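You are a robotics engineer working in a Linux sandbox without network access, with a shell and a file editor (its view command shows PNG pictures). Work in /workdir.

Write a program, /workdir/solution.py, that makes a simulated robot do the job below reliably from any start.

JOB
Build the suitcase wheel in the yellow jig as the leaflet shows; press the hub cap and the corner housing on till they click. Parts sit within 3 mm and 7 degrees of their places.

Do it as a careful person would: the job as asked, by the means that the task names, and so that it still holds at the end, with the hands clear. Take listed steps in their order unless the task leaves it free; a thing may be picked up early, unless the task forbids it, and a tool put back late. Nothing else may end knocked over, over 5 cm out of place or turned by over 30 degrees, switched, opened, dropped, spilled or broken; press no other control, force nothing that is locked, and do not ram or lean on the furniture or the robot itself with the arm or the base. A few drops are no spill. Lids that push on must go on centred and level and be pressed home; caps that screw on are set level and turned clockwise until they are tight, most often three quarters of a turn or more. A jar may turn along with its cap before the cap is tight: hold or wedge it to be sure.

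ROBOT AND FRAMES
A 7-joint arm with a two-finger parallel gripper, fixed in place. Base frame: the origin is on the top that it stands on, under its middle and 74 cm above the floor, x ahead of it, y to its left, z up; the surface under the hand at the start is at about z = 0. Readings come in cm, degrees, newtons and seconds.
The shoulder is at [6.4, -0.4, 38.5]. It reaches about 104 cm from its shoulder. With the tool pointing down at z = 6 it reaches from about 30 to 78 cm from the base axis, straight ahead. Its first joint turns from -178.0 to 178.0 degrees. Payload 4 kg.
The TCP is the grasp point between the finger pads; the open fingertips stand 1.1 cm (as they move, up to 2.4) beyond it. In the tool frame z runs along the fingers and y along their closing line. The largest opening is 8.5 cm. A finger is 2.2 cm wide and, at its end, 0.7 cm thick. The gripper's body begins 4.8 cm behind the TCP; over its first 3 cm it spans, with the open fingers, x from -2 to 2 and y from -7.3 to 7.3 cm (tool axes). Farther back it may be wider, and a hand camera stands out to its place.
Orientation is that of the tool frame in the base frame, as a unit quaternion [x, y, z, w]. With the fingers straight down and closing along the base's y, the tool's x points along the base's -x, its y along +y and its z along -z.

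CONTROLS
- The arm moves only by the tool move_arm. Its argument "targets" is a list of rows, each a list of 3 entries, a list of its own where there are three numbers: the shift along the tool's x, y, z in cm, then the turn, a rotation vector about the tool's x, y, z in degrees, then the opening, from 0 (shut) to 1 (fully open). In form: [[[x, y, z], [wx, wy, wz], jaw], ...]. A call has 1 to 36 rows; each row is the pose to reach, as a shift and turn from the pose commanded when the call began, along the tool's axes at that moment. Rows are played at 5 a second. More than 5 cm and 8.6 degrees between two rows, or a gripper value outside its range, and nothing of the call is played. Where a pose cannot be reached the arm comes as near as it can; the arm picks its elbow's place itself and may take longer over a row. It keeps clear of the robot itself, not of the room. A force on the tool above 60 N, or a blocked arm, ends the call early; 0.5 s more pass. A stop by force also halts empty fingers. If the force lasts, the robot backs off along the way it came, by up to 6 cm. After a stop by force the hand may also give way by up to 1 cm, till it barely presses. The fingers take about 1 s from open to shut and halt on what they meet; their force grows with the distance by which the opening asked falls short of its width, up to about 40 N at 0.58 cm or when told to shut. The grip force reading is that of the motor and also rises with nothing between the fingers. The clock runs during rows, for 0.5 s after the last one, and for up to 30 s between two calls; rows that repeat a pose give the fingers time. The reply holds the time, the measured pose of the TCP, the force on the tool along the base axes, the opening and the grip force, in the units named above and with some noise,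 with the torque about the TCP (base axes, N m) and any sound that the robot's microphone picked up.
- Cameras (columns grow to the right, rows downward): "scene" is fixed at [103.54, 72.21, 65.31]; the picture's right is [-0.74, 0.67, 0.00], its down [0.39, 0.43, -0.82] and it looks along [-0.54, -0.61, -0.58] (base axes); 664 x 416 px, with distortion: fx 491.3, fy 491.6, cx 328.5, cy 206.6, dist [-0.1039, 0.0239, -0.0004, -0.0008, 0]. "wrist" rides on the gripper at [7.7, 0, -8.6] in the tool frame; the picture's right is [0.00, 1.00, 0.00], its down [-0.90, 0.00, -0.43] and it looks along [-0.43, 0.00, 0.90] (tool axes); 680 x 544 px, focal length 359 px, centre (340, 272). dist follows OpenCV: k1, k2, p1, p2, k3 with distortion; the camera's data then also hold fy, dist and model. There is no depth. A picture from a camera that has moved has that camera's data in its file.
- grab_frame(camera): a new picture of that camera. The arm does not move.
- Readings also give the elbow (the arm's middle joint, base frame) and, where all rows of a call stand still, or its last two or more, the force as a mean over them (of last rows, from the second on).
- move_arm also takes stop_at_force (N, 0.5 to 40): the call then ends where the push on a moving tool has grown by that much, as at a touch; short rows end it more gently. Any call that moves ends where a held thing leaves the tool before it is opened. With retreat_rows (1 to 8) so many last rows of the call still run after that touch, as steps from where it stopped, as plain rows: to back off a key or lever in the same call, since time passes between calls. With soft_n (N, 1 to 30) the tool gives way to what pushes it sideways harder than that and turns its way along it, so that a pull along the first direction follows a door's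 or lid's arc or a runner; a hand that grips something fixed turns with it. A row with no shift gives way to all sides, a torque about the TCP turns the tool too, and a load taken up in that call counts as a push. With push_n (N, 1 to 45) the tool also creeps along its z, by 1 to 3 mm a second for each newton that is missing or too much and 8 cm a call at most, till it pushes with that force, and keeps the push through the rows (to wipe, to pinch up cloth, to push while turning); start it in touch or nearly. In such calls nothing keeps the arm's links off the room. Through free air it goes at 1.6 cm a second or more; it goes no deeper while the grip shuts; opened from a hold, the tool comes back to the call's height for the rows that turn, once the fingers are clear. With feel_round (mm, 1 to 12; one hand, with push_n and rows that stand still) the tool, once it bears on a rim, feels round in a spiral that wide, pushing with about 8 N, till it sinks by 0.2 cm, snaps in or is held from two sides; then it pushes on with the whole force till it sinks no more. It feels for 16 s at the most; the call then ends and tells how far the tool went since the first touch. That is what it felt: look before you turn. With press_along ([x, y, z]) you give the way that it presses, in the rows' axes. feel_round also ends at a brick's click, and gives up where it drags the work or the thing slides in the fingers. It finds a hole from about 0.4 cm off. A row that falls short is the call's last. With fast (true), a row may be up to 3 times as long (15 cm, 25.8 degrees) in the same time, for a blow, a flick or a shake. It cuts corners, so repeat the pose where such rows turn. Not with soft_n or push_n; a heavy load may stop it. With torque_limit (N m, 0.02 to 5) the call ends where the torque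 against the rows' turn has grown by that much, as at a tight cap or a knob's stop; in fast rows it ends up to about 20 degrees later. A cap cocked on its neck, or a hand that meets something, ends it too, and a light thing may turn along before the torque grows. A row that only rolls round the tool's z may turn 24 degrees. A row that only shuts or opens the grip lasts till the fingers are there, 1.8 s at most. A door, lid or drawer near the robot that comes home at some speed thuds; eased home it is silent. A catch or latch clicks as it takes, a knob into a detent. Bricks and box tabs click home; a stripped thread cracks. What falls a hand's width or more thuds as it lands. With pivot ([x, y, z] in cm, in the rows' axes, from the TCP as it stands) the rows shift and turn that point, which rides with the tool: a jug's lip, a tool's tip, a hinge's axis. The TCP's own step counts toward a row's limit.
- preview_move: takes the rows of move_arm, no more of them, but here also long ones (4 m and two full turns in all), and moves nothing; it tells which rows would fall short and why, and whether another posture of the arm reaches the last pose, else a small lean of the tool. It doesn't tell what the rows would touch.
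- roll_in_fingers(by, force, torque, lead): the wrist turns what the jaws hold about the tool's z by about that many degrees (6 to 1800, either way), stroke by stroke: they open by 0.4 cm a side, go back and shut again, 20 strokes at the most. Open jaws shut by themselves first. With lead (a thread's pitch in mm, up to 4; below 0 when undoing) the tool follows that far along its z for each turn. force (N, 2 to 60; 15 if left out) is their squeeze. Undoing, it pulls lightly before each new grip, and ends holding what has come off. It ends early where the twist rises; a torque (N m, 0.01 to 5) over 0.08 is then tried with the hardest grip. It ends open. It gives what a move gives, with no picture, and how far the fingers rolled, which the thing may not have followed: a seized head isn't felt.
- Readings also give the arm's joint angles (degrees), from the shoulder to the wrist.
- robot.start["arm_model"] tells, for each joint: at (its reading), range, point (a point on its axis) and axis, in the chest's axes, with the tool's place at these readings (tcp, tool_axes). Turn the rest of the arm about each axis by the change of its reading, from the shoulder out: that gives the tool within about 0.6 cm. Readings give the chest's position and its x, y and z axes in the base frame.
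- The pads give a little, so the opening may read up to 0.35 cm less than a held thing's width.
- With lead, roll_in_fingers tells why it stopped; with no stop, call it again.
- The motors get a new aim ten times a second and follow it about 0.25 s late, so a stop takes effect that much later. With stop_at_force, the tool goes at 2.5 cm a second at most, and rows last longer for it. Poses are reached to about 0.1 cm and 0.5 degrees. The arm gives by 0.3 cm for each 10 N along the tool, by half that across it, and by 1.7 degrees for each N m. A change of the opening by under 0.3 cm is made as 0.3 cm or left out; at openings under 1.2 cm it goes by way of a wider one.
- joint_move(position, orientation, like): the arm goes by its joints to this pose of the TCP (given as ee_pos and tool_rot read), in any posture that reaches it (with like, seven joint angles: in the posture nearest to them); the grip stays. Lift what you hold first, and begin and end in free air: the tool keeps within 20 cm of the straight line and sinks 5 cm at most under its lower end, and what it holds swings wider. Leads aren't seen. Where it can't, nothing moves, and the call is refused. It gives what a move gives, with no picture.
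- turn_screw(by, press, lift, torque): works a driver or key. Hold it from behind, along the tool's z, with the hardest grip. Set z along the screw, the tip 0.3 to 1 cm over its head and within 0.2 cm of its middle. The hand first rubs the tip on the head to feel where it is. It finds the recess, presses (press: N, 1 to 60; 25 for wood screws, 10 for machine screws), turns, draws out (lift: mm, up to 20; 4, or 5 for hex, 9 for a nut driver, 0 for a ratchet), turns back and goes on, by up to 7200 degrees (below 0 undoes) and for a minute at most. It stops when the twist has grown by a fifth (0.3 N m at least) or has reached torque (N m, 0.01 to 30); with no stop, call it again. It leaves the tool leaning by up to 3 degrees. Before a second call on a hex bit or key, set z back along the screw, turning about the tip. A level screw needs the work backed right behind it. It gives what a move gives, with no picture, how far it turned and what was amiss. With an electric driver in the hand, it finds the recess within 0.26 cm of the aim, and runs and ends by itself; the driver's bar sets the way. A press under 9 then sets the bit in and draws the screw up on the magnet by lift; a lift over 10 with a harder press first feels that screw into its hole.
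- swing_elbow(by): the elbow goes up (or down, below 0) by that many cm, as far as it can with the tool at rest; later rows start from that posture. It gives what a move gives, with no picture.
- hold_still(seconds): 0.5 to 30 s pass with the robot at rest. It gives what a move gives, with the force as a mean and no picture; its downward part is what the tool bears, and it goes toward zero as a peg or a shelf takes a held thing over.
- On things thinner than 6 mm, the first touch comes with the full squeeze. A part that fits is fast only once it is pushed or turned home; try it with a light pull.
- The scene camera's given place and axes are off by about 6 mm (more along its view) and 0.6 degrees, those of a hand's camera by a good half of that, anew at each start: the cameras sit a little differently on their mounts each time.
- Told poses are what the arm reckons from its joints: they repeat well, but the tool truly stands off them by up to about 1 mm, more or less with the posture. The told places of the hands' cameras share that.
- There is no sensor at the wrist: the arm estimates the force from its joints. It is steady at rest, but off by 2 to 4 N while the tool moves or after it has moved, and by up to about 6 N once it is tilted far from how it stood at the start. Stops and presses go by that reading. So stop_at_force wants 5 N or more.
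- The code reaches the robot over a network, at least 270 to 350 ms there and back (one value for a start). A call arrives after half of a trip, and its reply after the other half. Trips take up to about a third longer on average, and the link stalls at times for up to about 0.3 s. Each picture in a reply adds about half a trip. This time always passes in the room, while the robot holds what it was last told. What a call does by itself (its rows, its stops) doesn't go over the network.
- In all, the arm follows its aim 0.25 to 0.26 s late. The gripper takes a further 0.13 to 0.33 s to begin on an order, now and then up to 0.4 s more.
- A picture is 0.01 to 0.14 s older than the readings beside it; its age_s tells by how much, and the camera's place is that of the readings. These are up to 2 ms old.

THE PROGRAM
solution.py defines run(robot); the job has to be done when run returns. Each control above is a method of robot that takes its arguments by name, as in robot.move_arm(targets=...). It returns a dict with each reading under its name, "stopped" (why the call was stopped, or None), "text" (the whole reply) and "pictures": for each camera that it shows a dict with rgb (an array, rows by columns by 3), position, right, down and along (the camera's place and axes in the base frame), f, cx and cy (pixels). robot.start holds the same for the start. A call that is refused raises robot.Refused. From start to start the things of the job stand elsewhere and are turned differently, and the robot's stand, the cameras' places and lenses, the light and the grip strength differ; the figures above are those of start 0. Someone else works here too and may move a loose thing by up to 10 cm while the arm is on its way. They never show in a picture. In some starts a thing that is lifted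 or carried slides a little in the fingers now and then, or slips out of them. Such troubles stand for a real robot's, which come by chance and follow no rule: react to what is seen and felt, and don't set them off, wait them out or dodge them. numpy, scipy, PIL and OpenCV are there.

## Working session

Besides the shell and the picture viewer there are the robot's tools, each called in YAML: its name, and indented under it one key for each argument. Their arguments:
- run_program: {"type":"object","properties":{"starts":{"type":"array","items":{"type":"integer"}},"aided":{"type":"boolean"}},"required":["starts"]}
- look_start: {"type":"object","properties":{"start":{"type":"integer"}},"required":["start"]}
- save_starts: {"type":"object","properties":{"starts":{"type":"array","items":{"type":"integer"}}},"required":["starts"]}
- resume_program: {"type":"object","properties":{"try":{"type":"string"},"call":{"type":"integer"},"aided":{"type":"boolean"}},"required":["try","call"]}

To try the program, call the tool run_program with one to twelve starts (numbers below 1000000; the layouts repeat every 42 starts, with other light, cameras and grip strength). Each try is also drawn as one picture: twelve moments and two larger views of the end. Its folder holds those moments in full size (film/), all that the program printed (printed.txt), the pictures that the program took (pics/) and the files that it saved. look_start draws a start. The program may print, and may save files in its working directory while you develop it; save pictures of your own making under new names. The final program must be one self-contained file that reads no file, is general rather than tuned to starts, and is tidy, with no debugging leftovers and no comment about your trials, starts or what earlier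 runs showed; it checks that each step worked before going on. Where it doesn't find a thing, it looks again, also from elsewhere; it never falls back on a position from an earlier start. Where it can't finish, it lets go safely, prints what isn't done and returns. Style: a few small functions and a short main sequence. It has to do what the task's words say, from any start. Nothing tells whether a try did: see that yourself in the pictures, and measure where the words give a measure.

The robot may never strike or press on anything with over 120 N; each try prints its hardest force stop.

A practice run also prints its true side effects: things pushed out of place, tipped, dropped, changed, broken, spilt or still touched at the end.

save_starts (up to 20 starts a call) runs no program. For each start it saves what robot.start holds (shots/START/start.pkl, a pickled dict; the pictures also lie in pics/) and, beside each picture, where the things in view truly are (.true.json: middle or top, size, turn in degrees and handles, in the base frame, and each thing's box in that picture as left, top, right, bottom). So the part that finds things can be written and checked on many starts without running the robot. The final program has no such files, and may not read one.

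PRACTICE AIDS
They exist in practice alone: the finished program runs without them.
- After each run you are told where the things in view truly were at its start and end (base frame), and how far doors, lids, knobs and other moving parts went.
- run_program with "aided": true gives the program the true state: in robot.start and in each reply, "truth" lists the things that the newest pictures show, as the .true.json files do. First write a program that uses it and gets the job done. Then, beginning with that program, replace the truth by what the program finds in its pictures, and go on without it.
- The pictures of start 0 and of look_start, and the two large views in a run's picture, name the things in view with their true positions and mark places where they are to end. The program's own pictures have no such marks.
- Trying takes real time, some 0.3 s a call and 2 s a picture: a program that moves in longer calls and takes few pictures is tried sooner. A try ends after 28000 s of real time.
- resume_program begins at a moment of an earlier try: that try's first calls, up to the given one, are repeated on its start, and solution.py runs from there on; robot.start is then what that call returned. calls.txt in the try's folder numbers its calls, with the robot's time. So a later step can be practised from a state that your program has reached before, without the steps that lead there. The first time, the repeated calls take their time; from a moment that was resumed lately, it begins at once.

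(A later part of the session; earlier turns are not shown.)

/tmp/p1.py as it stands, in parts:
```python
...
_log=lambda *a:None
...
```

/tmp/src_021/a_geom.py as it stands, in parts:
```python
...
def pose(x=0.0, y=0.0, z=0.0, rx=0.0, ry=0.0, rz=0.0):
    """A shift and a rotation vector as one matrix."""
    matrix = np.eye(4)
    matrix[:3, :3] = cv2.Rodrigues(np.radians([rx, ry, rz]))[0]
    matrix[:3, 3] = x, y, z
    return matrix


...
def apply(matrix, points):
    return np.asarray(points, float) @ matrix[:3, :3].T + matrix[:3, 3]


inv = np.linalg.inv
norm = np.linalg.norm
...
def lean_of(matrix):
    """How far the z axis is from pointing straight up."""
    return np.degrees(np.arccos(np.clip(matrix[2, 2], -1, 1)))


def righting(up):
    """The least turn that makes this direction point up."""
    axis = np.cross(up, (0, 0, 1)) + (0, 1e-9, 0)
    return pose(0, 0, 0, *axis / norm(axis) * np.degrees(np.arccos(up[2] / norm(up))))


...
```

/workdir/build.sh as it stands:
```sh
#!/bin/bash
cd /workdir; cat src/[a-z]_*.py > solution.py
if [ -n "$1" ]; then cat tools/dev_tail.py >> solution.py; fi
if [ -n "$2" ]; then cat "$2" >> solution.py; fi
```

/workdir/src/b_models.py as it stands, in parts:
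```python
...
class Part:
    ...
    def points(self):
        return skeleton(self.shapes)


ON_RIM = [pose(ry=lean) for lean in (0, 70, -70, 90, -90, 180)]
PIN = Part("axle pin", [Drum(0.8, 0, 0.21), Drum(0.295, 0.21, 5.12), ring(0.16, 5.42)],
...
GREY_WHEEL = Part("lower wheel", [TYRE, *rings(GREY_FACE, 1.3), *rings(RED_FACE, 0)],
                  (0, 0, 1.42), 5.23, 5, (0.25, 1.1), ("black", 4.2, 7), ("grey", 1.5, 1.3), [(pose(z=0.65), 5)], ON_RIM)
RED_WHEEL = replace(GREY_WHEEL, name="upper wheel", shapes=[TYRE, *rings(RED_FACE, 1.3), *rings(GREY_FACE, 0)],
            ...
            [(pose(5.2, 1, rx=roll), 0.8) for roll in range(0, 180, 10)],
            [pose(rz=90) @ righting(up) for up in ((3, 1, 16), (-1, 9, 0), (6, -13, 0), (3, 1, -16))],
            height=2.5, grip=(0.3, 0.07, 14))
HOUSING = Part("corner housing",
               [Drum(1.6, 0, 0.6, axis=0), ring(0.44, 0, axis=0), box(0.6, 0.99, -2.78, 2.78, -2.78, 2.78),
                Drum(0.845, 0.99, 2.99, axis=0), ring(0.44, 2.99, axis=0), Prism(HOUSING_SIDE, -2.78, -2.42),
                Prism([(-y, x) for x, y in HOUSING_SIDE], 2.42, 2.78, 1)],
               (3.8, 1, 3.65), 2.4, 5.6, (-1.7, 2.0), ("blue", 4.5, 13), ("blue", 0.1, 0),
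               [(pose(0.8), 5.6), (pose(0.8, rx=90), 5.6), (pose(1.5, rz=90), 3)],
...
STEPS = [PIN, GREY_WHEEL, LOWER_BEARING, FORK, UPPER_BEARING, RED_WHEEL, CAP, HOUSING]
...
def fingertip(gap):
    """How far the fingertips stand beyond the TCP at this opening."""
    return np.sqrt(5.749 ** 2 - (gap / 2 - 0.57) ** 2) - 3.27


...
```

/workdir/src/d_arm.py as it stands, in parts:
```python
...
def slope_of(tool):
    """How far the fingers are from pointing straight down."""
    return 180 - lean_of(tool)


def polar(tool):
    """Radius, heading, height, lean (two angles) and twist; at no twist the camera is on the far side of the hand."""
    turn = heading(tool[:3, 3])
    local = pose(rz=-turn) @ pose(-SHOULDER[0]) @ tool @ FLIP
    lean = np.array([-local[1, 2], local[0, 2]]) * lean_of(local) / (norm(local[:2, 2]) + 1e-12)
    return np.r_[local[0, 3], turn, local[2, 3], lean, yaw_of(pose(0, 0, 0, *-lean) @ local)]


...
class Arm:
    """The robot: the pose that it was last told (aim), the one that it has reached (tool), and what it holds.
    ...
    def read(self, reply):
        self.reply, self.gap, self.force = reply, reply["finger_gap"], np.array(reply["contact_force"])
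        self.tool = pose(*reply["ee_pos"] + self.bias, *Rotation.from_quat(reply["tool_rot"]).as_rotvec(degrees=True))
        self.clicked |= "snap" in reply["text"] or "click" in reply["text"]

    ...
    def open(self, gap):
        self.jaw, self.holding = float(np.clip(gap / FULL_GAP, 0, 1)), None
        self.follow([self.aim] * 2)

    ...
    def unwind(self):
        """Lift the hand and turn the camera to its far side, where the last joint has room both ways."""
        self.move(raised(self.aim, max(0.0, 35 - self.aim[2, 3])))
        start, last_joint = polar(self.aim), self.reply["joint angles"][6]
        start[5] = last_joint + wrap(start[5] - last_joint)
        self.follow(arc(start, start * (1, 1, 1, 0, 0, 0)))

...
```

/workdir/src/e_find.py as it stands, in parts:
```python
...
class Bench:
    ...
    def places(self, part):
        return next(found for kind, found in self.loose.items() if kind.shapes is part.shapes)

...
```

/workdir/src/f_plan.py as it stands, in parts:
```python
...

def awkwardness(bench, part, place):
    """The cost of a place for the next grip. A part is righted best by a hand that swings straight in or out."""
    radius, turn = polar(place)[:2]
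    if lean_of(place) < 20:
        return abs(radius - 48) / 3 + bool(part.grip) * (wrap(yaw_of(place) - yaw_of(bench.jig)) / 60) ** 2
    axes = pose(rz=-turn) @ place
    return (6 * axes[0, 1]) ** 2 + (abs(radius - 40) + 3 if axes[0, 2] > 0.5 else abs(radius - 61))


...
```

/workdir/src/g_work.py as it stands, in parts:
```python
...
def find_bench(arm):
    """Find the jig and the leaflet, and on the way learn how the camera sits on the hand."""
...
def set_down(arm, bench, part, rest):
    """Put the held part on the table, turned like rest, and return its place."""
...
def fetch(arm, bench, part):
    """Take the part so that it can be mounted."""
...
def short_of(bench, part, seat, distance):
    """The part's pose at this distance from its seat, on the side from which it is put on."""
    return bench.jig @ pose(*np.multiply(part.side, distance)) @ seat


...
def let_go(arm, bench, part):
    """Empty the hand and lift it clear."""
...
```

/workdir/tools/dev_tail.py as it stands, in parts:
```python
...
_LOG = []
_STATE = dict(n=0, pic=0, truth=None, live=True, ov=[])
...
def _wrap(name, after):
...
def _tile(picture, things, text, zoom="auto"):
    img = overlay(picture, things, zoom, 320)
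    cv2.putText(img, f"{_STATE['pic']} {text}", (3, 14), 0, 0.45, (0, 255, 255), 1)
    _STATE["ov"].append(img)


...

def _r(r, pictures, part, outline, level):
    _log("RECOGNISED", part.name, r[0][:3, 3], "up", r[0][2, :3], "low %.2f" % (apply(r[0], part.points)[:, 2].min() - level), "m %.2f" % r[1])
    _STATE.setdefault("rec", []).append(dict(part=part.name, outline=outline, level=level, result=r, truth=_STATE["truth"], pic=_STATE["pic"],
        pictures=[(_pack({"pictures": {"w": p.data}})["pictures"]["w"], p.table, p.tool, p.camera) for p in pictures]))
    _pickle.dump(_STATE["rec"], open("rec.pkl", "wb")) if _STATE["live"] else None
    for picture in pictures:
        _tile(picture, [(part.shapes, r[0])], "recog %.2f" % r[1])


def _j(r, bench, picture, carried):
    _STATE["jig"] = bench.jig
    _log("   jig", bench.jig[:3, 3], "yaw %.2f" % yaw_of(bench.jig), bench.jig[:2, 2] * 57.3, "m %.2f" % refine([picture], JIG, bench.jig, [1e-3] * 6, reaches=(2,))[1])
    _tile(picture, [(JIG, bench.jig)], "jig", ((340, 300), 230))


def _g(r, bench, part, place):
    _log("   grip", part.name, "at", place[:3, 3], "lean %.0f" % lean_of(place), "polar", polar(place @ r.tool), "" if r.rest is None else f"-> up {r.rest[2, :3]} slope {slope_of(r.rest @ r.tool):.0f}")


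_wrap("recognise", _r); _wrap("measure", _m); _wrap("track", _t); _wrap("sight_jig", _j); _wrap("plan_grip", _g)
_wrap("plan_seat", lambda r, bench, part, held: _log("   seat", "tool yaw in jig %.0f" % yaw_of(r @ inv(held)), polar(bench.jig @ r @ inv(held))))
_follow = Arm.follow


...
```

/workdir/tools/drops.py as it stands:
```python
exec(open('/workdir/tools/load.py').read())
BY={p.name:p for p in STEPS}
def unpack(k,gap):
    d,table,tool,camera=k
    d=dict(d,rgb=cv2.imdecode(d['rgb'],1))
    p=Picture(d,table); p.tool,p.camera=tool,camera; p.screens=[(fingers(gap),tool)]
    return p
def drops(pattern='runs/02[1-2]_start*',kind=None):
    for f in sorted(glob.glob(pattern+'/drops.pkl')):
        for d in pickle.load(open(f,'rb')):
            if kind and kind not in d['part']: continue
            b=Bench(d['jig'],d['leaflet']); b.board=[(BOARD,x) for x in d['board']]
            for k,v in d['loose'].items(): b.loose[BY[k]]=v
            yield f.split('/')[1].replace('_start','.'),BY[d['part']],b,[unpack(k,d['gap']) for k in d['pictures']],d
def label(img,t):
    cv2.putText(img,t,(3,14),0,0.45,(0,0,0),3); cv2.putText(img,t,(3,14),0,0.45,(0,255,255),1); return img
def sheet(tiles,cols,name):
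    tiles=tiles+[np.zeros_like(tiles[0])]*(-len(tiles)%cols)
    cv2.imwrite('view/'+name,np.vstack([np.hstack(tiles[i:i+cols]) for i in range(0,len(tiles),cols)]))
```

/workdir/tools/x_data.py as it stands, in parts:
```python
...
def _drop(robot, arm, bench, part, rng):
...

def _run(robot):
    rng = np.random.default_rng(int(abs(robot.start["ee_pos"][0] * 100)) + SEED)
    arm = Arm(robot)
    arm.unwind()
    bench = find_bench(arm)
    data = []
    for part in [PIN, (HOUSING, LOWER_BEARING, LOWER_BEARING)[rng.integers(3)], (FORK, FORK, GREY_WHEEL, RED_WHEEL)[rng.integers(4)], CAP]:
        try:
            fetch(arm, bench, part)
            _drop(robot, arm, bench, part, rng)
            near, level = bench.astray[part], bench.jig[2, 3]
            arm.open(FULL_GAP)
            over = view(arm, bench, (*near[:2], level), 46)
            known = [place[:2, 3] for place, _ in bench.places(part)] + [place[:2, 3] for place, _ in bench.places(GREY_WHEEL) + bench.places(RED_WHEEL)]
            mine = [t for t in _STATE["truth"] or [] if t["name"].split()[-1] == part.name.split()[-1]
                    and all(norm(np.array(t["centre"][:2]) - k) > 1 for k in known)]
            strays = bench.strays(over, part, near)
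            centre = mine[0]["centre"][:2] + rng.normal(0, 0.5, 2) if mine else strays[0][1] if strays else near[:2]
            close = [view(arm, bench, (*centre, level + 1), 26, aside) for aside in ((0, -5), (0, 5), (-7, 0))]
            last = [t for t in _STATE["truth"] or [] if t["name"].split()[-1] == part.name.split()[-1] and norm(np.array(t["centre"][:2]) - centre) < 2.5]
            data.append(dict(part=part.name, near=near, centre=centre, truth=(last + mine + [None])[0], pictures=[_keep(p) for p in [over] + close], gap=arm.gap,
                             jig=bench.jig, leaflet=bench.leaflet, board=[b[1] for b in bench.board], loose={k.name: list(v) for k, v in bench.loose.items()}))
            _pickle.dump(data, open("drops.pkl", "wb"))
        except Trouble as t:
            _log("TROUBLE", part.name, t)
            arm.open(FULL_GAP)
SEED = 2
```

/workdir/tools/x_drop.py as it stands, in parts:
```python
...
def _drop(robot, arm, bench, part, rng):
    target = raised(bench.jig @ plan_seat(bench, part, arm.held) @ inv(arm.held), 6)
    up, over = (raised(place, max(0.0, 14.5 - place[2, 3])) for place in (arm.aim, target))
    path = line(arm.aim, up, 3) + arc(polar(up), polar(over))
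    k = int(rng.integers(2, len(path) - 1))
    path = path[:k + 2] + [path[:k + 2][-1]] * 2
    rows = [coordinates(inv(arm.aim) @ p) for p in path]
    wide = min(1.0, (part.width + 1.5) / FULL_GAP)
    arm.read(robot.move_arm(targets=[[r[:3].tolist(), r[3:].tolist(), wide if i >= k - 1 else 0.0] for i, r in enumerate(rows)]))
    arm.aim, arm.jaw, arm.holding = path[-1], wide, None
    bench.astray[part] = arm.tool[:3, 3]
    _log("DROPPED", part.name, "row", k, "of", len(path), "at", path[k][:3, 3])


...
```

```bash
cd /workdir; python3 - <<'E'
def sub(f,a,b):
    s=open(f).read(); assert s.count(a)==1,(f,a,s.count(a)); open(f,'w').write(s.replace(a,b))
f='src/b_models.py'
sub(f,"[pose(rz=90) @ righting(up) for up in ((3, 1, 16), (-1, 9, 0), (6, -13, 0), (3, 1, -16))],",
"[pose(rz=90) @ pose(ry=pitch) @ pose(rx=roll) for pitch, roll in ((-11, 3), (6, 90), (-25, -90), (-11, 177))],")
sub(f,"ON_RIM = [pose(ry=lean) for lean in (0, 70, -70, 90, -90, 180)]","ON_RIM = [pose(ry=lean) for lean in (0, 90, -90, 180)]")
sub(f,"[(pose(z=0.65), 5)], ON_RIM)","\n                  [(pose(z=0.65), 5)], ON_RIM + [pose(ry=70), pose(ry=-70)])")
f='tools/dev_tail.py'
sub(f,'''    _log("   grip", part.name, "at", place[:3, 3], "lean %.0f" % lean_of(place), "polar", polar(place @ r.tool), "" if r.rest is None else f"-> up {r.rest[2, :3]} slope {slope_of(r.rest @ r.tool):.0f}")
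''','''    _log("   grip", part.name, "at", place[:3, 3], "lean %.0f" % lean_of(place), "polar", polar(place @ r))


def _gt(r, bench, part, place):
    _log("TURN", part.name, "at", place[:3, 3], "lean %.0f" % lean_of(place), "polar", polar(place @ r[0]).round(), f"-> lean {lean_of(r[2]):.0f} slope {slope_of(r[2] @ r[0]):.0f} tip in part", apply(r[0], (0, 0, fingertip(r[1]))))


def _e(r, arm, bench, part, centre):
    near = [t for t in _STATE["truth"] or [] if "centre" in t and norm(np.array(t["centre"][:2]) - centre) < 5]
    _log("EXAMINED", part.name, centre, "m %.2f" % r[1], "" if r[0] is None else f"{apply(r[0], (part.points.min(0) + part.points.max(0)) / 2)} lean {lean_of(r[0]):.0f}",
         "; ".join(f"{t['name'].split()[-1]} {t['centre']} t{t.get('tilt')}" for t in near))
    for picture in _STATE.pop("views", [])[:2] if r[0] is not None else []:
        _tile(picture, [(part.shapes, r[0])], "recog %.2f" % r[1])
''')
s=open(f).read()
a=s.index("def _r(r"); b=s.index("def _j(")
s=s[:a]+'''def _r(r, pictures, part, outline, level):
    _STATE["views"] = pictures
    _log("   recognised", part.name, r[0][:3, 3], "up", r[0][2, :3], "low %.2f" % (apply(r[0], part.points)[:, 2].min() - level), "m %.2f" % r[1])


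def _so(r, arm, bench, part):
    picture = _STATE["last"]
    _tile(picture, [(part.shapes, short_of(bench, part, pose(*part.seat), r or 0))], "left %s" % (r if r is None else round(r, 2)))
    if part is not HOUSING:
        other = STEPS[STEPS.index(part) + 1]
        fake = type("A", (), dict(look=lambda: picture, gap=arm.gap))
        n, jig = len(_LOG), bench.jig
        _standing_off(fake, bench, other)
        _LOG[n:], bench.jig = ["   absent " + other.name + _LOG[-1][8:]], jig
        _STATE["ov"].pop()


_standing_off = standing_off
_look = Arm.look
Arm.look = lambda self: _STATE.__setitem__("last", _look(self)) or _STATE["last"]


'''+s[b:]
s=s.replace('_wrap("plan_grip", _g)','_wrap("plan_grip", _g); _wrap("plan_turn", _gt); _wrap("examine", _e); _wrap("standing_off", _so)')
open(f,'w').write(s)
f='tools/x_drop.py'
s=open(f).read()
a=s.index("def _run")
s=s[:a]+'''def _run(robot):
    rng = np.random.default_rng(int(abs(robot.start["ee_pos"][0] * 100)) + SEED)
    arm = Arm(robot)
    arm.unwind()
    bench = find_bench(arm)
    for part in ORDER:
        for attempt in range(3):
            try:
                if attempt:
                    let_go(arm, bench, part)
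                else:
                    fetch(arm, bench, part)
                    _drop(robot, arm, bench, part, rng)
                fetch(arm, bench, part)
                _log("RECOVERED", part.name)
                bench.places(part).append((set_down(arm, bench, part, part.rests[0]), 0.01))
                break
            except Trouble as t:
                _log("TROUBLE", part.name, t)
'''
open(f,'w').write(s)
E
OMP_NUM_THREADS=1 timeout 570 python3 /tmp/p1.py fork; sed -n '/^def _drop/,/^def _run/p' tools/x_data.py | head -30; cat tools/show.py
```

```text
021.11 el fork  lean  90 r 35 z 2.5: (4 30 66)>(-2 -62 96)r60 L11 | mount 1s
021.12 el fork  lean  13 r 61 z 2.4: (2 -51 -43)>(4 -53 -43)r51 L11 | mount 2s
021.14 el fork  lean  22 r 54 z 1.9: (-1 -17 43)>(-2 -19 2)r41 L11 | mount 2s
021.3  el fork  lean  89 r 64 z 1.1: (-1 0 44)>(1 1 -57)r64 L90 | (1 -43 -69)>(-4 -58 53)r56 L11 | mount 2s
021.5  el fork  lean  75 r 57 z 4.0: (8 -30 -14)>(2 -61 88)r53 L11 | mount 1s
021.6  el fork  lean 167 r 63 z 1.0: (1 -6 -14)>(7 -6 2)r59 L169 | (-3 -1 -0)>(-3 -1 -0)r59 L169 | (-3 -1 -0)>(-3 -1 -0)r59 L169 | (-3 -1 -0)>(-3 -1 -0)r59 L169 | (-3 -1 -0)>(-3 -1 -0)r59 L169 | 5s
021.8  el fork  lean 167 r 70 z 1.0: (0 -9 52)>(-3 -6 -0)r59 L169 | (-3 -1 -0)>(-3 -1 -0)r59 L169 | (-3 -1 -0)>(-3 -1 -0)r59 L169 | (-3 -1 -0)>(-3 -1 -0)r59 L169 | (-3 -1 -0)>(-3 -1 -0)r59 L169 | 5s
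021.9  el fork  lean  90 r 53 z 1.1: (2 23 -66)>(2 23 -67)r58 L90 | (5 -40 -74)>(-4 -53 59)r61 L11 | mount 2s
def _drop(robot, arm, bench, part, rng):
    target = raised(bench.jig @ plan_seat(bench, part, arm.held) @ inv(arm.held), 6)
    up, over = (raised(place, max(0.0, 14.5 - place[2, 3])) for place in (arm.aim, target))
    path = line(arm.aim, up, 3) + arc(polar(up), polar(over))
    path = path + [path[-1]]
    k = int(rng.integers(3, len(path)))
    path = path[:k + 2] + [path[:k + 2][-1]] * 2
    rows = [coordinates(inv(arm.aim) @ p) for p in path]
    wide = min(1.0, (part.width + 1.5) / FULL_GAP)
    arm.read(robot.move_arm(targets=[[r[:3].tolist(), r[3:].tolist(), wide if i >= k - 1 else 0.0] for i, r in enumerate(rows)]))
    arm.aim, arm.jaw, arm.holding = path[-1], wide, None
    bench.astray[part] = arm.tool[:3, 3]
    _log("DROPPED", part.name, "row", k, "of", len(path), "at", path[k][:3, 3])


def _keep(p):
    return _pack({"pictures": {"w": p.data}})["pictures"]["w"], p.table, p.tool, p.camera


def _run(robot):
import sys,re
# compact view of a run log: python tools/show.py folder [from] [to] [-a]
f=sys.argv[1]; args=[a for a in sys.argv[2:] if a[0]!='-']; lo=int(args[0]) if args else 0; hi=int(args[1]) if len(args)>1 else 10**9
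full='-a' in sys.argv
n=0; run=[]
def flush():
    global run
    if run: print(f"   push#{run[0][0]}", " ".join(f"{z}/{F}" for _,z,F in run)); run=[]
for l in open(f+'/log.txt'):
    l=re.sub(r"\|? ?stops so far: \d+ ?\|?","",l.rstrip()); m=re.match(r'#(\d+)',l)
    if m: n=int(m.group(1))
    if not lo<=n<=hi: continue
    if "picture" in l[:14] or (l.startswith("   truth") and "-t" not in sys.argv): continue
    mm=re.match(r'#\d+ move n=(\d+) t=\S+ p=\[(.*?)\] F=\[(.*?)\] gap=(\S+) el=\S+ q7=\S+ (\{.*?\})? ?(.*?) ?err=(.*)',l)
    if mm and not full:
        F=[float(x) for x in mm.group(3).split(',')]; p=[float(x) for x in mm.group(2).split(',')]
        if mm.group(1)=="1" and not mm.group(6).strip(): run.append((n,"%.2f"%p[2],"%.0f"%max(F,key=abs))); continue
        if not mm.group(6).strip() or mm.group(6).strip().endswith('touch'): continue
    flush()
    if not full and (l.startswith('   notice') or l.startswith('   jig')) and '-n' not in sys.argv: continue
    print(l[:260])
flush()
```

```bash
cd /workdir; python3 - <<'E'
def sub(f,a,b):
    s=open(f).read(); assert s.count(a)==1,(f,a,s.count(a)); open(f,'w').write(s.replace(a,b))
f='src/f_plan.py'
sub(f,"def awkwardness(bench, part, place):","def awkwardness(bench, part, place, rest):")
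sub(f,'''    axes = pose(rz=-turn) @ place
    return (6 * axes[0, 1]) ** 2 + (abs(radius - 40) + 3 if axes[0, 2] > 0.5 else abs(radius - 61))
''','''    outward = pose(rz=turn)[:3, 0]
    hinge, top = (place @ inv(rest))[:3, 1], place[:3, 2]
    return (6 * outward @ hinge) ** 2 + (abs(radius - 40) + 3 if outward @ top > 0.5 else abs(radius - 61))
''')
sub(f,"awkwardness(bench, part, place)\n","awkwardness(bench, part, place, rest)\n")
E
OMP_NUM_THREADS=1 timeout 570 python3 /tmp/p1.py
```

```text
021.0  xle pin  lean  99 r 76 z 0.8: (-1 -11 -66)>(0 -9 0)r45 L96 | (-0 41 0)>(0 -55 0)r54 L0 | mount 3s
021.11 xle pin  lean 111 r 38 z 1.8: (-1 0 78)>(0 -14 0)r47 L96 | (-0 41 0)>(0 -55 0)r60 L0 | mount 3s
021.11 bearing  lean   0 r 37 z 1.4: (0 0 -31)>(-0 0 -0)r45 L0 | mount 4s
021.11 el fork  lean  90 r 35 z 2.5: (4 30 66)>(-2 -62 96)r60 L11 | mount 1s
021.11 hub cap  lean 178 r 45 z 1.2: (-1 1 -30)>(-0 0 0)r62 L180 | (0 -45 0)>(-0 45 0)r47 L90 | (-0 0 0)>(-0 0 0)r62 L90 | (0 -45 0)>(-0 45 0)r46 L0 | mount 5s
021.12 xle pin  lean  97 r 72 z 0.9: (2 -7 15)>(0 -9 0)r45 L96 | (-0 41 0)>(0 -55 0)r54 L0 | mount 3s
021.12 el fork  lean  13 r 61 z 2.4: (2 -51 -43)>(4 -53 -43)r51 L11 | mount 3s
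021.13 xle pin  lean 111 r 56 z 3.0: (-17 -54 -28)>(-18 52 19)r42 L0 | mount 2s
021.13 housing  lean  87 r 43 z 0.1: (3 -1 2)>(-0 0 90)r62 L90 | (0 -45 0)>(-0 45 1)r45 L0 | (-0 0 1)>(-0 -0 61)r50 L0 | mount 2s
021.13 hub cap  lean 178 r 46 z 2.0: (4 31 -4)>(0 -60 0)r54 L90 | (-0 0 0)>(-0 0 0)r40 L90 | (-0 35 0)>(0 -55 0)r55 L0 | mount 3s
021.14 xle pin  lean   0 r 53 z 1.1: (0 0 -9)>(-0 0 -0)r50 L0 | mount 5s
021.14 el fork  lean  22 r 54 z 1.9: (-1 -17 43)>(-2 -19 2)r41 L11 | mount 2s
021.15 xle pin  lean  90 r 50 z 1.1: (-0 0 25)>(-0 6 0)r45 L96 | (-0 41 0)>(0 -55 0)r54 L0 | mount 5s
021.3  xle pin  lean   0 r 50 z 1.5: (-0 -0 -24)>(-0 0 0)r49 L0 | mount 9s
021.3  bearing  lean   0 r 52 z 0.8: (-4 3 46)>(-0 5 0)r50 L0 | mount 4s
021.3  el fork  lean  89 r 64 z 1.1: (-1 0 44)>(1 0 -77)r63 L90 | (2 -30 -81)>(-5 -60 66)r55 L11 | mount 2s
021.4  xle pin  lean  94 r 58 z 2.5: (-1 1 34)>(-0 -1 -0)r63 L96 | (-0 -46 -0)>(0 50 -0)r42 L0 | mount 5s
021.5  xle pin  lean  98 r 69 z 1.0: (-2 1 53)>(0 4 -0)r56 L96 | (-0 -46 -0)>(0 50 -0)r42 L0 | mount 3s
021.5  el fork  lean  75 r 57 z 4.0: (8 -30 -14)>(2 -61 88)r53 L11 | mount 1s
021.6  xle pin  lean  99 r 82 z 0.9: (-4 -25 -9)>(0 -29 0)r44 L96 | (-0 41 0)>(0 -55 0)r54 L0 | mount 3s
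021.6  housing  lean  90 r 44 z 0.0: (-16 -5 -76)>(20 0 91)r40 L90 | (0 40 -1)>(-0 -50 -1)r50 L0 | mount 3s
021.6  el fork  lean 167 r 63 z 1.0: (1 -6 -14)>(-4 -8 -76)r56 L169 | (-3 -49 -74)>(-2 -40 90)r49 L90 | (2 30 83)>(-1 -59 73)r55 L11 | mount 3s
021.8  xle pin  lean  97 r 54 z 0.9: (2 -0 88)>(-0 -1 -0)r56 L96 | (-0 -46 -0)>(0 50 -0)r42 L0 | mount 3s
021.8  el fork  lean 167 r 70 z 1.0: (0 -9 52)>(-6 3 -87)r56 L169 | (-1 -47 -80)>(1 41 -76)r47 L90 | (2 -30 -80)>(-5 -60 66)r55 L11 | mount 3s
021.9  xle pin  lean  94 r 50 z 1.4: (2 -11 69)>(0 -4 0)r39 L96 | (-0 41 0)>(0 -55 0)r54 L0 | mount 4s
021.9  housing  lean  90 r 28 z -0.2: (0 -0 28)>(-0 0 90)r62 L90 | (0 -45 0)>(-1 45 1)r40 L0 | (-0 0 1)>(-0 -0 81)r40 L0 | mount 2s
021.9  el fork  lean  90 r 53 z 1.1: (2 23 -66)>(6 22 -76)r57 L90 | (2 -30 -81)>(-5 -60 66)r61 L11 | mount 2s
021.9  hub cap  lean  85 r 47 z 2.2: FAIL the hand has no room to get there 3s
```

```bash
cd /workdir; python3 - <<'E'
f='tools/x_drop.py'
s=open(f).read()
s=s.replace("for part in ORDER:","for dropped, part in ORDER:").replace("""                    fetch(arm, bench, part)
                    _drop(robot, arm, bench, part, rng)
""","""                    fetch(arm, bench, dropped)
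                    _drop(robot, arm, bench, dropped, rng)
                    bench.astray[part] = bench.astray[dropped]
""").replace("    k = int(rng.integers(2, len(path) - 1))","    path = path + [path[-1]]\n    k = int(rng.integers(3, len(path)))")
open(f,'w').write(s)
E
./build.sh dev tools/x_drop.py; echo '
SEED, ORDER = 1, [(PIN, PIN), (GREY_WHEEL, RED_WHEEL)]' >> solution.py; python3 -m pyflakes solution.py 2>&1 | head; python3 -c "exec(open('solution.py').read())"
cat > tools/rec.sh <<'E'
#!/bin/bash
for r in "$@"; do echo "== $r"; grep -E "^(DROPPED|EXAMINED|TURN|SET DOWN|RECOVERED|TROUBLE|Traceback|[A-Za-z]*Error)|commanded pose is now|blocked|thud|above 60" $r/log.txt | sed -E 's/ +/ /g; s/\[ /[/g; s/ \]/]/g; s/\. / /g' | cut -c1-${W:-170}; done
E
chmod +x tools/rec.sh
```

```text
python3.13: No module named pyflakes
```

run_program:
  starts: [0,1,2,10,19,21]
  aided: true

```text
start 0: the program ran to its end; ended at 1085 s after 365 calls; force stops 1, the hardest at 62 N; side effects: none; picture: runs/022_start0/film.png
truly, at the start (base frame, cm): axle pin middle [86.2, 12.2, 2.7], turned 20.0 degrees; spinner wheel middle [72.5, 29.5, 0.7], turned -55.0 degrees; ball bearing middle [40.5, 19.5, 0.3], turned 111.0 degrees; wheel fork middle [67.0, 3.3, 2.5], turned 24.0 degrees; ball bearing middle [28.4, 13.9, 0.3], turned -10.0 degrees; spinner wheel middle [38.6, 27.7, 0.7], turned 178.0 degrees; hub cap middle [29.8, -2.4, 0.6], turned 161.0 degrees; corner housing middle [42.4, 12.2, 2.8], turned -163.0 degrees
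truly, at the end (base frame, cm): axle pin middle [89.3, 7.0, 0.6], turned 171.0 degrees; spinner wheel middle [47.8, 37.8, 0.7], turned -39.0 degrees; ball bearing middle [40.5, 19.5, 0.3], turned 111.0 degrees; wheel fork middle [67.0, 3.3, 2.5], turned 24.0 degrees; ball bearing middle [28.4, 13.9, 0.3], turned -10.0 degrees; spinner wheel middle [38.8, 30.8, 0.7], turned 178.0 degrees; hub cap middle [29.8, -2.4, 0.6], turned 161.0 degrees; corner housing middle [29.3, 39.0, 2.8], turned -126.0 degrees; fork board middle [70.0, 4.5, 1.3], turned -173.0 degrees

start 1: the program ran to its end; ended at 420 s after 150 calls; force stops 0; side effects: none; picture: runs/022_start1/film.png
truly, at the start (base frame, cm): axle pin middle [63.1, 30.0, 2.7], turned -1.0 degrees; spinner wheel middle [73.3, 16.0, 0.7], turned 6.0 degrees; ball bearing middle [46.3, 34.3, 0.3], turned -141.0 degrees; wheel fork middle [57.3, 8.3, 2.5], turned 19.0 degrees; ball bearing middle [23.9, 30.4, 0.3], turned -158.0 degrees; spinner wheel middle [35.1, 31.5, 0.7], turned 161.0 degrees; hub cap middle [51.1, 35.4, 0.6], turned 22.0 degrees; corner housing middle [27.6, 13.8, 2.8], turned -156.0 degrees; wheel leaflet middle [47.8, -10.2, 13.3], turned 179.0 degrees; fork board middle [60.5, 9.2, 1.3], turned -178.0 degrees
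truly, at the end (base frame, cm): axle pin middle [28.1, 44.8, 2.7], turned 19.0 degrees; spinner wheel middle [20.7, 37.2, 2.5], turned -22.0 degrees; ball bearing middle [46.3, 34.3, 0.3], turned -141.0 degrees; wheel fork middle [57.3, 8.3, 2.5], turned 19.0 degrees; ball bearing middle [23.9, 30.4, 0.3], turned -158.0 degrees; spinner wheel middle [35.7, 33.8, 0.7], turned 158.0 degrees; hub cap middle [51.1, 35.4, 0.6], turned 22.0 degrees; corner housing middle [27.6, 13.8, 2.8], turned -156.0 degrees; fork board middle [60.5, 9.2, 1.3], turned -178.0 degrees; wheel leaflet middle [47.8, -10.2, 13.3], turned 179.0 degrees

start 2: the program ran to its end; ended at 420 s after 151 calls; force stops 0; side effects: none; picture: runs/022_start2/film.png
truly, at the start (base frame, cm): axle pin middle [60.2, 4.3, 2.7], turned 10.0 degrees; spinner wheel middle [42.2, -23.2, 0.7], turned -3.0 degrees; ball bearing middle [43.5, -16.6, 0.3], turned 35.0 degrees; wheel fork middle [23.7, 1.8, 2.5], turned -142.0 degrees; ball bearing middle [76.0, 8.4, 0.3], turned -58.0 degrees; spinner wheel middle [69.9, -16.0, 0.7], turned -22.0 degrees; hub cap middle [57.7, -15.3, 0.6], turned -8.0 degrees; corner housing middle [67.8, 2.6, 2.8], turned 41.0 degrees
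truly, at the end (base frame, cm): axle pin middle [54.3, -28.2, 2.7], turned 48.0 degrees; spinner wheel middle [37.7, -25.6, 0.7], turned -1.0 degrees; ball bearing middle [43.5, -16.6, 0.3], turned 35.0 degrees; wheel fork middle [23.7, 1.8, 2.5], turned -142.0 degrees; ball bearing middle [76.0, 8.4, 0.3], turned -58.0 degrees; spinner wheel middle [40.3, -29.1, 1.4], turned -55.0 degrees; hub cap middle [57.7, -15.3, 0.6], turned -8.0 degrees; corner housing middle [67.8, 2.6, 2.8], turned 41.0 degrees; fork board middle [21.0, -0.1, 1.3], turned 21.0 degrees

start 10: the program ran to its end; ended at 405 s after 152 calls; force stops 0; side effects: none; picture: runs/022_start10/film.png
truly, at the start (base frame, cm): axle pin middle [74.1, -3.8, 2.7], turned 153.0 degrees; spinner wheel middle [63.0, -1.0, 0.7], turned 7.0 degrees; ball bearing middle [43.5, 15.5, 0.3], turned -82.0 degrees; wheel fork middle [81.2, 7.0, 2.5], turned 15.0 degrees; ball bearing middle [68.4, 16.6, 0.3], turned -6.0 degrees; spinner wheel middle [32.8, 23.4, 0.7], turned 170.0 degrees; hub cap middle [52.5, 2.4, 0.6], turned -133.0 degrees; corner housing middle [41.3, -0.5, 2.8], turned -115.0 degrees; wheel leaflet middle [58.4, -19.6, 13.3], turned 170.0 degrees
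truly, at the end (base frame, cm):

start 19: the program ran to its end; ended at 468 s after 173 calls; force stops 0; side effects: none; picture: runs/022_start19/film.png
truly, at the start (base frame, cm): axle pin middle [36.2, 21.5, 2.7], turned 71.0 degrees; spinner wheel middle [25.8, 1.5, 0.7], turned -45.0 degrees; ball bearing middle [52.5, 27.9, 0.3], turned -65.0 degrees; wheel fork middle [24.6, 20.2, 2.5], turned -169.0 degrees; ball bearing middle [80.8, 24.5, 0.3], turned -113.0 degrees; spinner wheel middle [72.4, 18.7, 0.7], turned -32.0 degrees; hub cap middle [63.9, 5.1, 0.6], turned 20.0 degrees; corner housing middle [63.8, 27.9, 2.8], turned 55.0 degrees; wheel leaflet middle [55.5, 44.5, 13.3], turned -2.0 degrees; fork board middle [21.3, 19.8, 1.3], turned -6.0 degrees
truly, at the end (base frame, cm): axle pin middle [56.0, -5.3, 2.7], turned -140.0 degrees; spinner wheel middle [67.9, -0.3, 2.5], turned -90.0 degrees; ball bearing middle [52.5, 27.9, 0.3], turned -65.0 degrees; wheel fork middle [24.6, 20.2, 2.5], turned -169.0 degrees; ball bearing middle [80.8, 24.5, 0.3], turned -113.0 degrees; spinner wheel middle [41.0, 28.6, 0.7], turned -10.0 degrees; hub cap middle [63.9, 5.1, 0.6], turned 20.0 degrees; corner housing middle [63.8, 27.9, 2.8], turned 55.0 degrees; wheel leaflet middle [55.6, 45.2, 13.3], turned -3.0 degrees; fork board middle [21.3, 19.8, 1.3], turned -6.0 degrees

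start 21: the program ran to its end; ended at 460 s after 162 calls; force stops 0; side effects: none; picture: runs/022_start21/film.png
truly, at the start (base frame, cm): axle pin middle [55.2, 11.2, 2.7], turned -172.0 degrees; spinner wheel middle [58.3, 40.9, 0.7], turned -65.0 degrees; ball bearing middle [73.2, 26.2, 0.3], turned -23.0 degrees; wheel fork middle [63.4, 16.5, 2.5], turned 86.0 degrees; ball bearing middle [52.4, 26.6, 0.3], turned -92.0 degrees; spinner wheel middle [20.6, 4.6, 0.7], turned -138.0 degrees; hub cap middle [37.9, -12.0, 0.6], turned 33.0 degrees; corner housing middle [41.4, -4.0, 2.8], turned -85.0 degrees
truly, at the end (base frame, cm):
```

```bash
cd /workdir; tools/rec.sh runs/022_start*
```

```text
== runs/022_start0
DROPPED axle pin row 3 of 7 at [82.42 13.32 14.5]
EXAMINED axle pin [87.24 7.21] m 0.53 [87.38 6.87 0.41] lean 99 pin [87.5, 6.9, 0.6] t96
TROUBLE axle pin the hand has no room to get there
EXAMINED axle pin [46.16 12.51] m 0.01 [55.59 15.32 5.71] lean 25 housing [42.4, 12.2, 2.8] t90
EXAMINED axle pin [56.63 15.62] m 0.01 [59.29 14.05 1.77] lean 89 
EXAMINED axle pin [58.57 16.95] m 0.01 [58 17.38 4.04] lean 127 
EXAMINED axle pin [60.98 16.99] m 0.16 [58.44 20.88 1.26] lean 180 
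EXAMINED axle pin [64.28 9.27] m 0.00 [61.01 13.22 -0.95] lean 102 
EXAMINED axle pin [71.9 -3.06] m 0.04 [76.49 -3.17 2.09] lean 89 
EXAMINED axle pin [61.88 13.45] m 0.01 [58.23 15.86 0.42] lean 100 
EXAMINED axle pin [40.79 10.17] m 0.52 [43.71 11.52 5.38] lean 91 housing [42.4, 12.2, 2.8] t90
TURN axle pin at [42.97 8.92 5.44] lean 91 polar [40 17 7 -1 1 57.] -> lean 96 slope 6 tip in part [0.37 -0 2.8]
#103 move n=20 t=302.4 p=[31.07, 38.55, 6.85] F=[-1.3, -1.2, 2.2] gap=0.4 el=64 q7=24 {'stop_at_force': 6} stops so far: 1, the hardest at 62 N | stopped in row 3: the fo
SET DOWN axle pin [0.06 -0 4.68] up [-0.99 0 -0.1] polar [45.44 57.12 2.17 -0 6 0.]
EXAMINED axle pin [6.07 52.15] m 0.04 [-16.2 44.21 1.51] lean 56 
EXAMINED axle pin [6.08 54.38] m 0.05 [-2.55 51.27 0.69] lean 0 
EXAMINED axle pin [4.48 56.17] m 0.05 [-18.16 46.91 0.8] lean 60 
EXAMINED axle pin [56.61 15.75] m 0.02 [58 15.94 2.3] lean 51 
EXAMINED axle pin [58.5 16.73] m 0.03 [58.18 16.38 1.08] lean 77 
EXAMINED axle pin [61.06 17.08] m 0.01 [58.18 16.05 1.09] lean 95 
EXAMINED axle pin [58.41 13.64] m 0.03 [58.07 16.28 1.29] lean 87 
EXAMINED axle pin [64.26 9.27] m 0.01 [62.35 13.6 7.03] lean 2 
EXAMINED axle pin [72.06 -3.03] m 0.10 [84.8 -6.98 3.52] lean 39 
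EXAMINED axle pin [61.9 13.44] m 0.01 [58.21 15.98 -0.42] lean 100 
EXAMINED axle pin [31.94 58.65] m 0.06 [16.06 52.84 -0.75] lean 114 
EXAMINED axle pin [35.28 59.43] m 0.01 [19.99 57.12 1.17] lean 0 
EXAMINED axle pin [32.08 60.7] m 0.02 [17.44 57.71 1.35] lean 4 
EXAMINED axle pin [74.87 -0.84] m 0.26 [87.43 6.88 0.4] lean 96 
TROUBLE axle pin the hand has no room to get there
EXAMINED axle pin [56.63 15.45] m 0.01 [57.89 15.18 5.97] lean 19 
EXAMINED axle pin [61.85 13.56] m 0.01 [60.32 13.84 0.93] lean 128 
EXAMINED axle pin [52.92 -4.37] m 0.01 [28.01 -4.02 1.1] lean 59 
EXAMINED axle pin [58.28 13.92] m 0.01 [58.23 16.11 0.96] lean 95 
EXAMINED axle pin [58.17 17.16] m 0.02 [58.08 16.06 1.17] lean 96 
EXAMINED axle pin [70.05 -0.73] m 0.00 [64.43 15.95 1.24] lean 7 
EXAMINED axle pin [72.11 -3.09] m 0.09 [85.27 -7.37 2.91] lean 43 
EXAMINED axle pin [77.72 2.03] m 0.25 [87.34 6.72 0.66] lean 102 
TURN axle pin at [86.68 9.29 1.2] lean 102 polar [81 5 3 -1 -20 -85.] -> lean 96 slope 9 tip in part [0.07 0.03 2.44]
TROUBLE axle pin the fingers missed it
#292 move n=8 t=859.8 p=[68.01, 24.12, 14.53] F=[-1.6, 0.5, -1.8] gap=6.55 el=59 q7=-1 heard: thud | stops so far: 1, the hardest at 62 N
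DROPPED lower wheel row 4 of 8 at [70.19 26.67 14.5]
EXAMINED upper wheel [72.32 28.97] m 0.66 [72.31 29.03 0.58] lean 180 wheel [72.4, 29.1, 0.7] t0
TURN upper wheel at [72.3 29.03 1.23] lean 180 polar [72 24 2 -2 -45 -2.] -> lean 90 slope 45 tip in part [-0.32 0.89 0.75]
SET DOWN upper wheel [-0.06 0.04 0.2] up [0.34 -0.94 0.] polar [41.92 2.11 2.99 -0 45 0.]
EXAMINED upper wheel [45.89 1.56] m 0.31 [46.15 1.62 2.69] lean 91 wheel [46.3, 1.6, 2.5] t90
TURN upper wheel at [45.5 1.6 2.7] lean 91 polar [42 2 3 0 46 -0.] -> lean 0 slope 45 tip in part [0.93 -0 0.57]
SET DOWN upper wheel [-0.05 0.11 0.32] up [0 0 1.] polar [55.78 42.12 2.03 -0 -45 -0.]
TROUBLE upper wheel it is no longer where it was seen
EXAMINED upper wheel [47.74 37.75] m 0.76 [38.52 27.73 0.61] lean 0 wheel [47.8, 37.8, 0.7] t0
RECOVERED upper wheel
SET DOWN upper wheel [-0.06 0.03 0.13] up [0 0 1.] polar [45 42.12 2.37 -0.06 0.03 -0.]
== runs/022_start1
#17 move n=9 t=36.0 p=[57.26, 23.4, 14.46] F=[-0.7, 0.2, -0.8] gap=2.08 el=65 q7=-24 heard: thud
DROPPED axle pin row 5 of 9 at [58.7 25.1 14.5]
EXAMINED axle pin [55.79 22.09] m 0.01 [52.88 21.28 1.4] lean 86 
EXAMINED axle pin [53.04 22.87] m 0.01 [52.96 21.05 1.3] lean 89 
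EXAMINED axle pin [53.16 19.27] m 0.01 [53.04 21.44 0.61] lean 82 
EXAMINED axle pin [62.63 25.96] m 0.32 [66.38 26.17 0.48] lean 100 pin [66.5, 26.0, 0.6] t96
TURN axle pin at [63.72 26.37 0.96] lean 100 polar [66 23 3 0 0 -28.] -> lean 96 slope 4 tip in part [0.38 -0 2.87]
SET DOWN axle pin [-0.05 -0.09 0.1] up [-0.99 0 -0.1] polar [45.11 68.9 2.7 0 -4 0.]
EXAMINED axle pin [21.7 42.11] m 0.52 [22 42.26 0.59] lean 99 pin [22.1, 42.2, 0.6] t96
TURN axle pin at [20.96 39.79 1.01] lean 99 polar [46 69 2 2 44 -2.] -> lean 0 slope 55 tip in part [0.23 -0 1.91]
SET DOWN axle pin [-0.06 -0.06 -0.09] up [0 0 1.] polar [53.83 48.9 3.37 0 -55 0.]
RECOVERED axle pin
SET DOWN axle pin [0.02 -0.05 1.4] up [0 0 1.] polar [50.01 63.9 5.65 -0.08 0.32 0.]
DROPPED lower wheel row 6 of 10 at [62.79 20.37 14.5]
EXAMINED upper wheel [63.95 19.86] m 0.62 [64.02 19.89 1.1] lean 170 wheel [64.2, 19.8, 1.1] t10
TURN upper wheel at [64.13 19.89 1.74] lean 170 polar [61 19 2 -8 -29 -16.] -> lean 90 slope 50 tip in part [-0.29 0.24 1.1]
SET DOWN upper wheel [-0.07 -0.07 0.06] up [0.77 -0.64 0.] polar [41.32 68.9 3.57 -0 50 0.]
EXAMINED upper wheel [20.34 36.97] m 0.70 [34.96 31.52 0.57] lean 0 wheel [20.7, 37.2, 2.5] t90
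RECOVERED upper wheel
SET DOWN upper wheel [-0 -0.04 0.08] up [0 0 1.] polar [45.03 48.9 2.51 0.01 0.13 -0.]
== runs/022_start10
DROPPED axle pin row 7 of 11 at [63.62 9.75 14.5]
EXAMINED axle pin [70.36 9.96] m 0.51 [71.09 10.32 0.52] lean 99 pin [70.9, 10.3, 0.6] t96
TURN axle pin at [68.63 9.27 0.96] lean 99 polar [66 9 3 0 -0 14.] -> lean 96 slope 4 tip in part [0.38 -0 2.87]
SET DOWN axle pin [0.01 -0.03 0.11] up [-0.99 0 -0.1] polar [45.12 37.15 2.53 0 -4 0.]
EXAMINED axle pin [41.88 27.18] m 0.54 [42.07 27.28 0.61] lean 96 pin [41.8, 27.2, 0.6] t96
TURN axle pin at [39.97 25.58 0.9] lean 96 polar [46 37 2 -1 41 2.] -> lean 0 slope 55 tip in part [0.1 -0 2.]
#58 move n=24 t=150.8 p=[42.52, 27.78, 14.29] F=[0.2, -1.3, -0.8] gap=0.0 el=53 q7=-8 stopped in row 5: the held thing left the tool; the commanded pose is now the measur
TROUBLE axle pin it slipped out of the fingers
EXAMINED axle pin [44.72 29.19] m 0.54 [44.85 29.33 0.63] lean 98 pin [44.6, 29.3, 0.6] t96
TURN axle pin at [42.72 27.7 0.99] lean 98 polar [49 37 2 -0 38 0.] -> lean 0 slope 60 tip in part [0.2 -0 1.99]
SET DOWN axle pin [-0.02 -0.08 0.26] up [0 0 1.] polar [53.92 37.15 3.26 0 -60 0.]
RECOVERED axle pin
SET DOWN axle pin [-0.02 0.01 0.02] up [0 0 1.] polar [50.02 37.15 5.41 0.02 0.47 -0.]
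#107 move n=9 t=269.4 p=[61.82, 8.72, 14.49] F=[0.2, 0.6, -0.2] gap=6.56 el=66 q7=-8 heard: thud
DROPPED lower wheel row 5 of 9 at [62.58 5.53 14.5]
EXAMINED upper wheel [62.49 4.43] m 0.38 [62.57 4 2.73] lean 88 wheel [62.4, 3.9, 2.5] t90
TURN upper wheel at [62.55 3.35 2.71] lean 88 polar [57 4 4 2 -2 85.] -> lean 70 slope 20 tip in part [-0.77 -0.64 0.65]
SET DOWN upper wheel [0.03 -0.05 0.39] up [0.72 0.6 0.34] polar [39.57 57.16 3.26 -0 -20 -0.01]
EXAMINED upper wheel [26.29 30.96] m 0.74 [32.93 23.45 0.66] lean 0 wheel [26.1, 30.9, 0.7] t0
RECOVERED upper wheel
SET DOWN upper wheel [-0.05 -0.06 0.05] up [0 0 1.] polar [40.02 37.15 2.46 -0.03 0.25 -0.]
== runs/022_start19
DROPPED axle pin row 3 of 7 at [37.43 20.13 14.5]
EXAMINED axle pin [38.05 25.18] m 0.54 [38.29 25.49 0.52] lean 97 pin [38.4, 25.7, 0.6] t96
TURN axle pin at [37.07 23.1 0.84] lean 97 polar [42 38 3 -7 37 27.] -> lean 0 slope 60 tip in part [-0.16 -0.03 2.2]
TROUBLE axle pin the fingers missed it
EXAMINED axle pin [37.23 25.79] m 0.56 [37.28 26.07 0.49] lean 98 pin [37.4, 26.3, 0.6] t96
TURN axle pin at [35.58 23.98 0.84] lean 98 polar [42 40 3 2 39 13.] -> lean 0 slope 60 tip in part [-0.13 -0.02 2.18]
TROUBLE axle pin it slipped out of the fingers
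EXAMINED axle pin [64.6 -6.11] m 0.37 [65.1 -6.07 0.51] lean 99 pin [65.3, -6.0, 0.6] t96
TURN axle pin at [62.43 -5.87 0.91] lean 99 polar [60 -6 3 -0 4 2.] -> lean 96 slope 1 tip in part [0.42 -0 2.84]
SET DOWN axle pin [-0.05 -0.04 -0.04] up [-0.99 0 -0.1] polar [45.29 -11.15 2.65 -0 1 0.]
EXAMINED axle pin [49.89 -8.77] m 0.51 [50.28 -8.8 0.5] lean 97 pin [50.5, -8.7, 0.6] t96
TURN axle pin at [47.65 -8.27 0.83] lean 97 polar [46 -11 2 0 42 -0.] -> lean 0 slope 55 tip in part [0.14 -0 1.97]
SET DOWN axle pin [-0.17 -0.03 0.03] up [0 0 1.] polar [53.76 -6.15 3.41 0 -55 0.]
RECOVERED axle pin
SET DOWN axle pin [-0.03 -0.05 -0.05] up [0 0 1.] polar [50.01 -6.14 5.42 -0 0.46 -0.01]
#128 move n=11 t=339.6 p=[41.63, 10.46, 14.42] F=[-1.2, -1.3, -1.8] gap=6.55 el=70 q7=-8 heard: thud
DROPPED lower wheel row 7 of 11 at [38.62 7.98 14.5]
EXAMINED upper wheel [35.78 6.05] m 0.61 [35.74 6.04 1.07] lean 171 wheel [36.0, 6.2, 1.0] t10
TURN upper wheel at [35.66 5.99 1.71] lean 171 polar [31 12 3 -2 21 9.] -> lean 90 slope 60 tip in part [-0.26 0.1 1.13]
SET DOWN upper wheel [-0.1 -0 0.06] up [0.94 -0.34 0.] polar [60.59 -1.15 3.31 0 -60 0.]
EXAMINED upper wheel [67.5 -0.42] m 0.73 [72.11 18.56 0.6] lean 0 wheel [67.9, -0.3, 2.5] t90
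RECOVERED upper wheel
SET DOWN upper wheel [-0.02 -0.03 0.06] up [0 0 1.] polar [44.99 38.85 2.46 -0.02 0.16 -0.]
== runs/022_start2
DROPPED axle pin row 5 of 9 at [52.49 -2.49 14.5]
EXAMINED axle pin [48.36 -6.31] m 0.00 [47.69 -4.33 4.57] lean 4 
EXAMINED axle pin [46.29 -4.35] m 0.02 [44.12 -4.18 1.19] lean 93 
EXAMINED axle pin [53.48 4.82] m 0.46 [53.53 5.21 0.51] lean 97 pin [53.4, 5.3, 0.6] t96
TURN axle pin at [53.84 2.53 0.84] lean 97 polar [48 6 3 -2 -0 -90.] -> lean 96 slope 1 tip in part [0.42 0 2.84]
#48 move n=28 t=136.8 p=[55.06, 0.02, 14.5] F=[1.1, 0.4, 0.1] gap=0.0 el=68 q7=-97 heard: thud | stopped in row 8: the held thing left the tool; the commanded pose is now
TROUBLE axle pin it slipped out of the fingers
EXAMINED axle pin [48.49 -4.58] m 0.00 [48.69 -6.47 1.29] lean 2 
EXAMINED axle pin [48.3 -6.87] m 0.00 [46.94 -6.37 2.04] lean 45 
EXAMINED axle pin [46.15 -3.62] m 0.02 [45.79 -4.18 1.14] lean 40 
EXAMINED axle pin [45.31 5.61] m 0.49 [45.47 5.98 0.45] lean 99 pin [45.3, 6.1, 0.6] t96
TURN axle pin at [44.55 3.47 0.88] lean 99 polar [40 9 3 1 -0 -119.] -> lean 96 slope 4 tip in part [0.38 0 2.87]
SET DOWN axle pin [-0.04 -0.01 0.14] up [-0.99 0 -0.1] polar [55.89 -30.37 2.59 0 4 -0.]
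EXAMINED axle pin [54.35 -28.28] m 0.53 [54.1 -28.26 0.49] lean 98 pin [54.1, -28.1, 0.5] t96
TURN axle pin at [56.41 -29.62 0.86] lean 98 polar [55 -30 2 -0 -48 -0.] -> lean 0 slope 50 tip in part [0.12 0 1.92]
SET DOWN axle pin [0.01 0.04 0.27] up [0 0 1.] polar [42.16 -45.37 3.45 0 50 -0.]
RECOVERED axle pin
SET DOWN axle pin [0 -0.01 0.02] up [0 0 1.] polar [56 -30.38 5.38 0.01 0.01 0.01]
TROUBLE upper wheel it is no longer where it was seen
RECOVERED upper wheel
SET DOWN upper wheel [-0.01 0.04 1.47] up [0 0 1.] polar [45.04 -40.37 2.38 -0.05 0.19 -0.01]
== runs/022_start21
EXAMINED axle pin [46.55 14.6] m 0.01 [47.43 13.59 0.8] lean 92 
EXAMINED axle pin [48.07 13.29] m 0.01 [47.62 13.93 0.43] lean 95 
EXAMINED axle pin [50.8 13.78] m 0.02 [51.09 13.76 0.48] lean 112 
EXAMINED axle pin [48.84 16.09] m 0.01 [49.06 12.31 1.69] lean 24 
EXAMINED axle pin [48.76 10.59] m 0.01 [48.39 10.82 0.36] lean 99 
EXAMINED axle pin [54.1 11.21] m 0.56 [55.25 11.24 2.79] lean 0 pin [55.2, 11.2, 2.7] t0
#76 move n=9 t=212.9 p=[50.94, 14.77, 14.57] F=[0.5, -1.2, -0.4] gap=2.08 el=70 q7=16 heard: thud
DROPPED axle pin row 5 of 9 at [52.13 13.88 14.5]
EXAMINED axle pin [51.7 14.36] m 0.58 [49.43 12.99 1.85] lean 96 pin [49.4, 12.9, 1.7] t88
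TURN axle pin at [50.03 10.36 2.12] lean 96 polar [46 18 4 0 10 84.] -> lean 96 slope 1 tip in part [0.07 0.01 3.41]
TROUBLE axle pin the fingers missed it
EXAMINED axle pin [49.12 13.12] m 0.58 [49.31 12.98 1.96] lean 96 pin [49.3, 12.9, 1.7] t87
TURN axle pin at [49.91 10.35 2.23] lean 96 polar [46 18 4 0 10 85.] -> lean 96 slope 1 tip in part [0.07 0.01 3.41]
TROUBLE axle pin the fingers missed it
EXAMINED axle pin [49 13.19] m 0.59 [49.19 12.82 1.87] lean 96 pin [49.1, 12.8, 1.7] t87
TURN axle pin at [50.08 10.27 2.14] lean 96 polar [45 17 4 4 10 -89.] -> lean 96 slope 4 tip in part [0.02 0 3.41]
TROUBLE axle pin the fingers missed it
#139 move n=7 t=398.3 p=[57.66, 37.4, 14.51] F=[0.7, -0.1, 1.7] gap=6.56 el=60 q7=-1 heard: thud
DROPPED lower wheel row 3 of 7 at [58.42 40.95 14.5]
EXAMINED upper wheel [62.05 35.63] m 0.79 [62.11 35.61 0.58] lean 0 
RECOVERED upper wheel
SET DOWN upper wheel [0.05 -0.06 0.41] up [0 0 1.] polar [50.04 45.73 2.37 0.07 0.12 0.]
```

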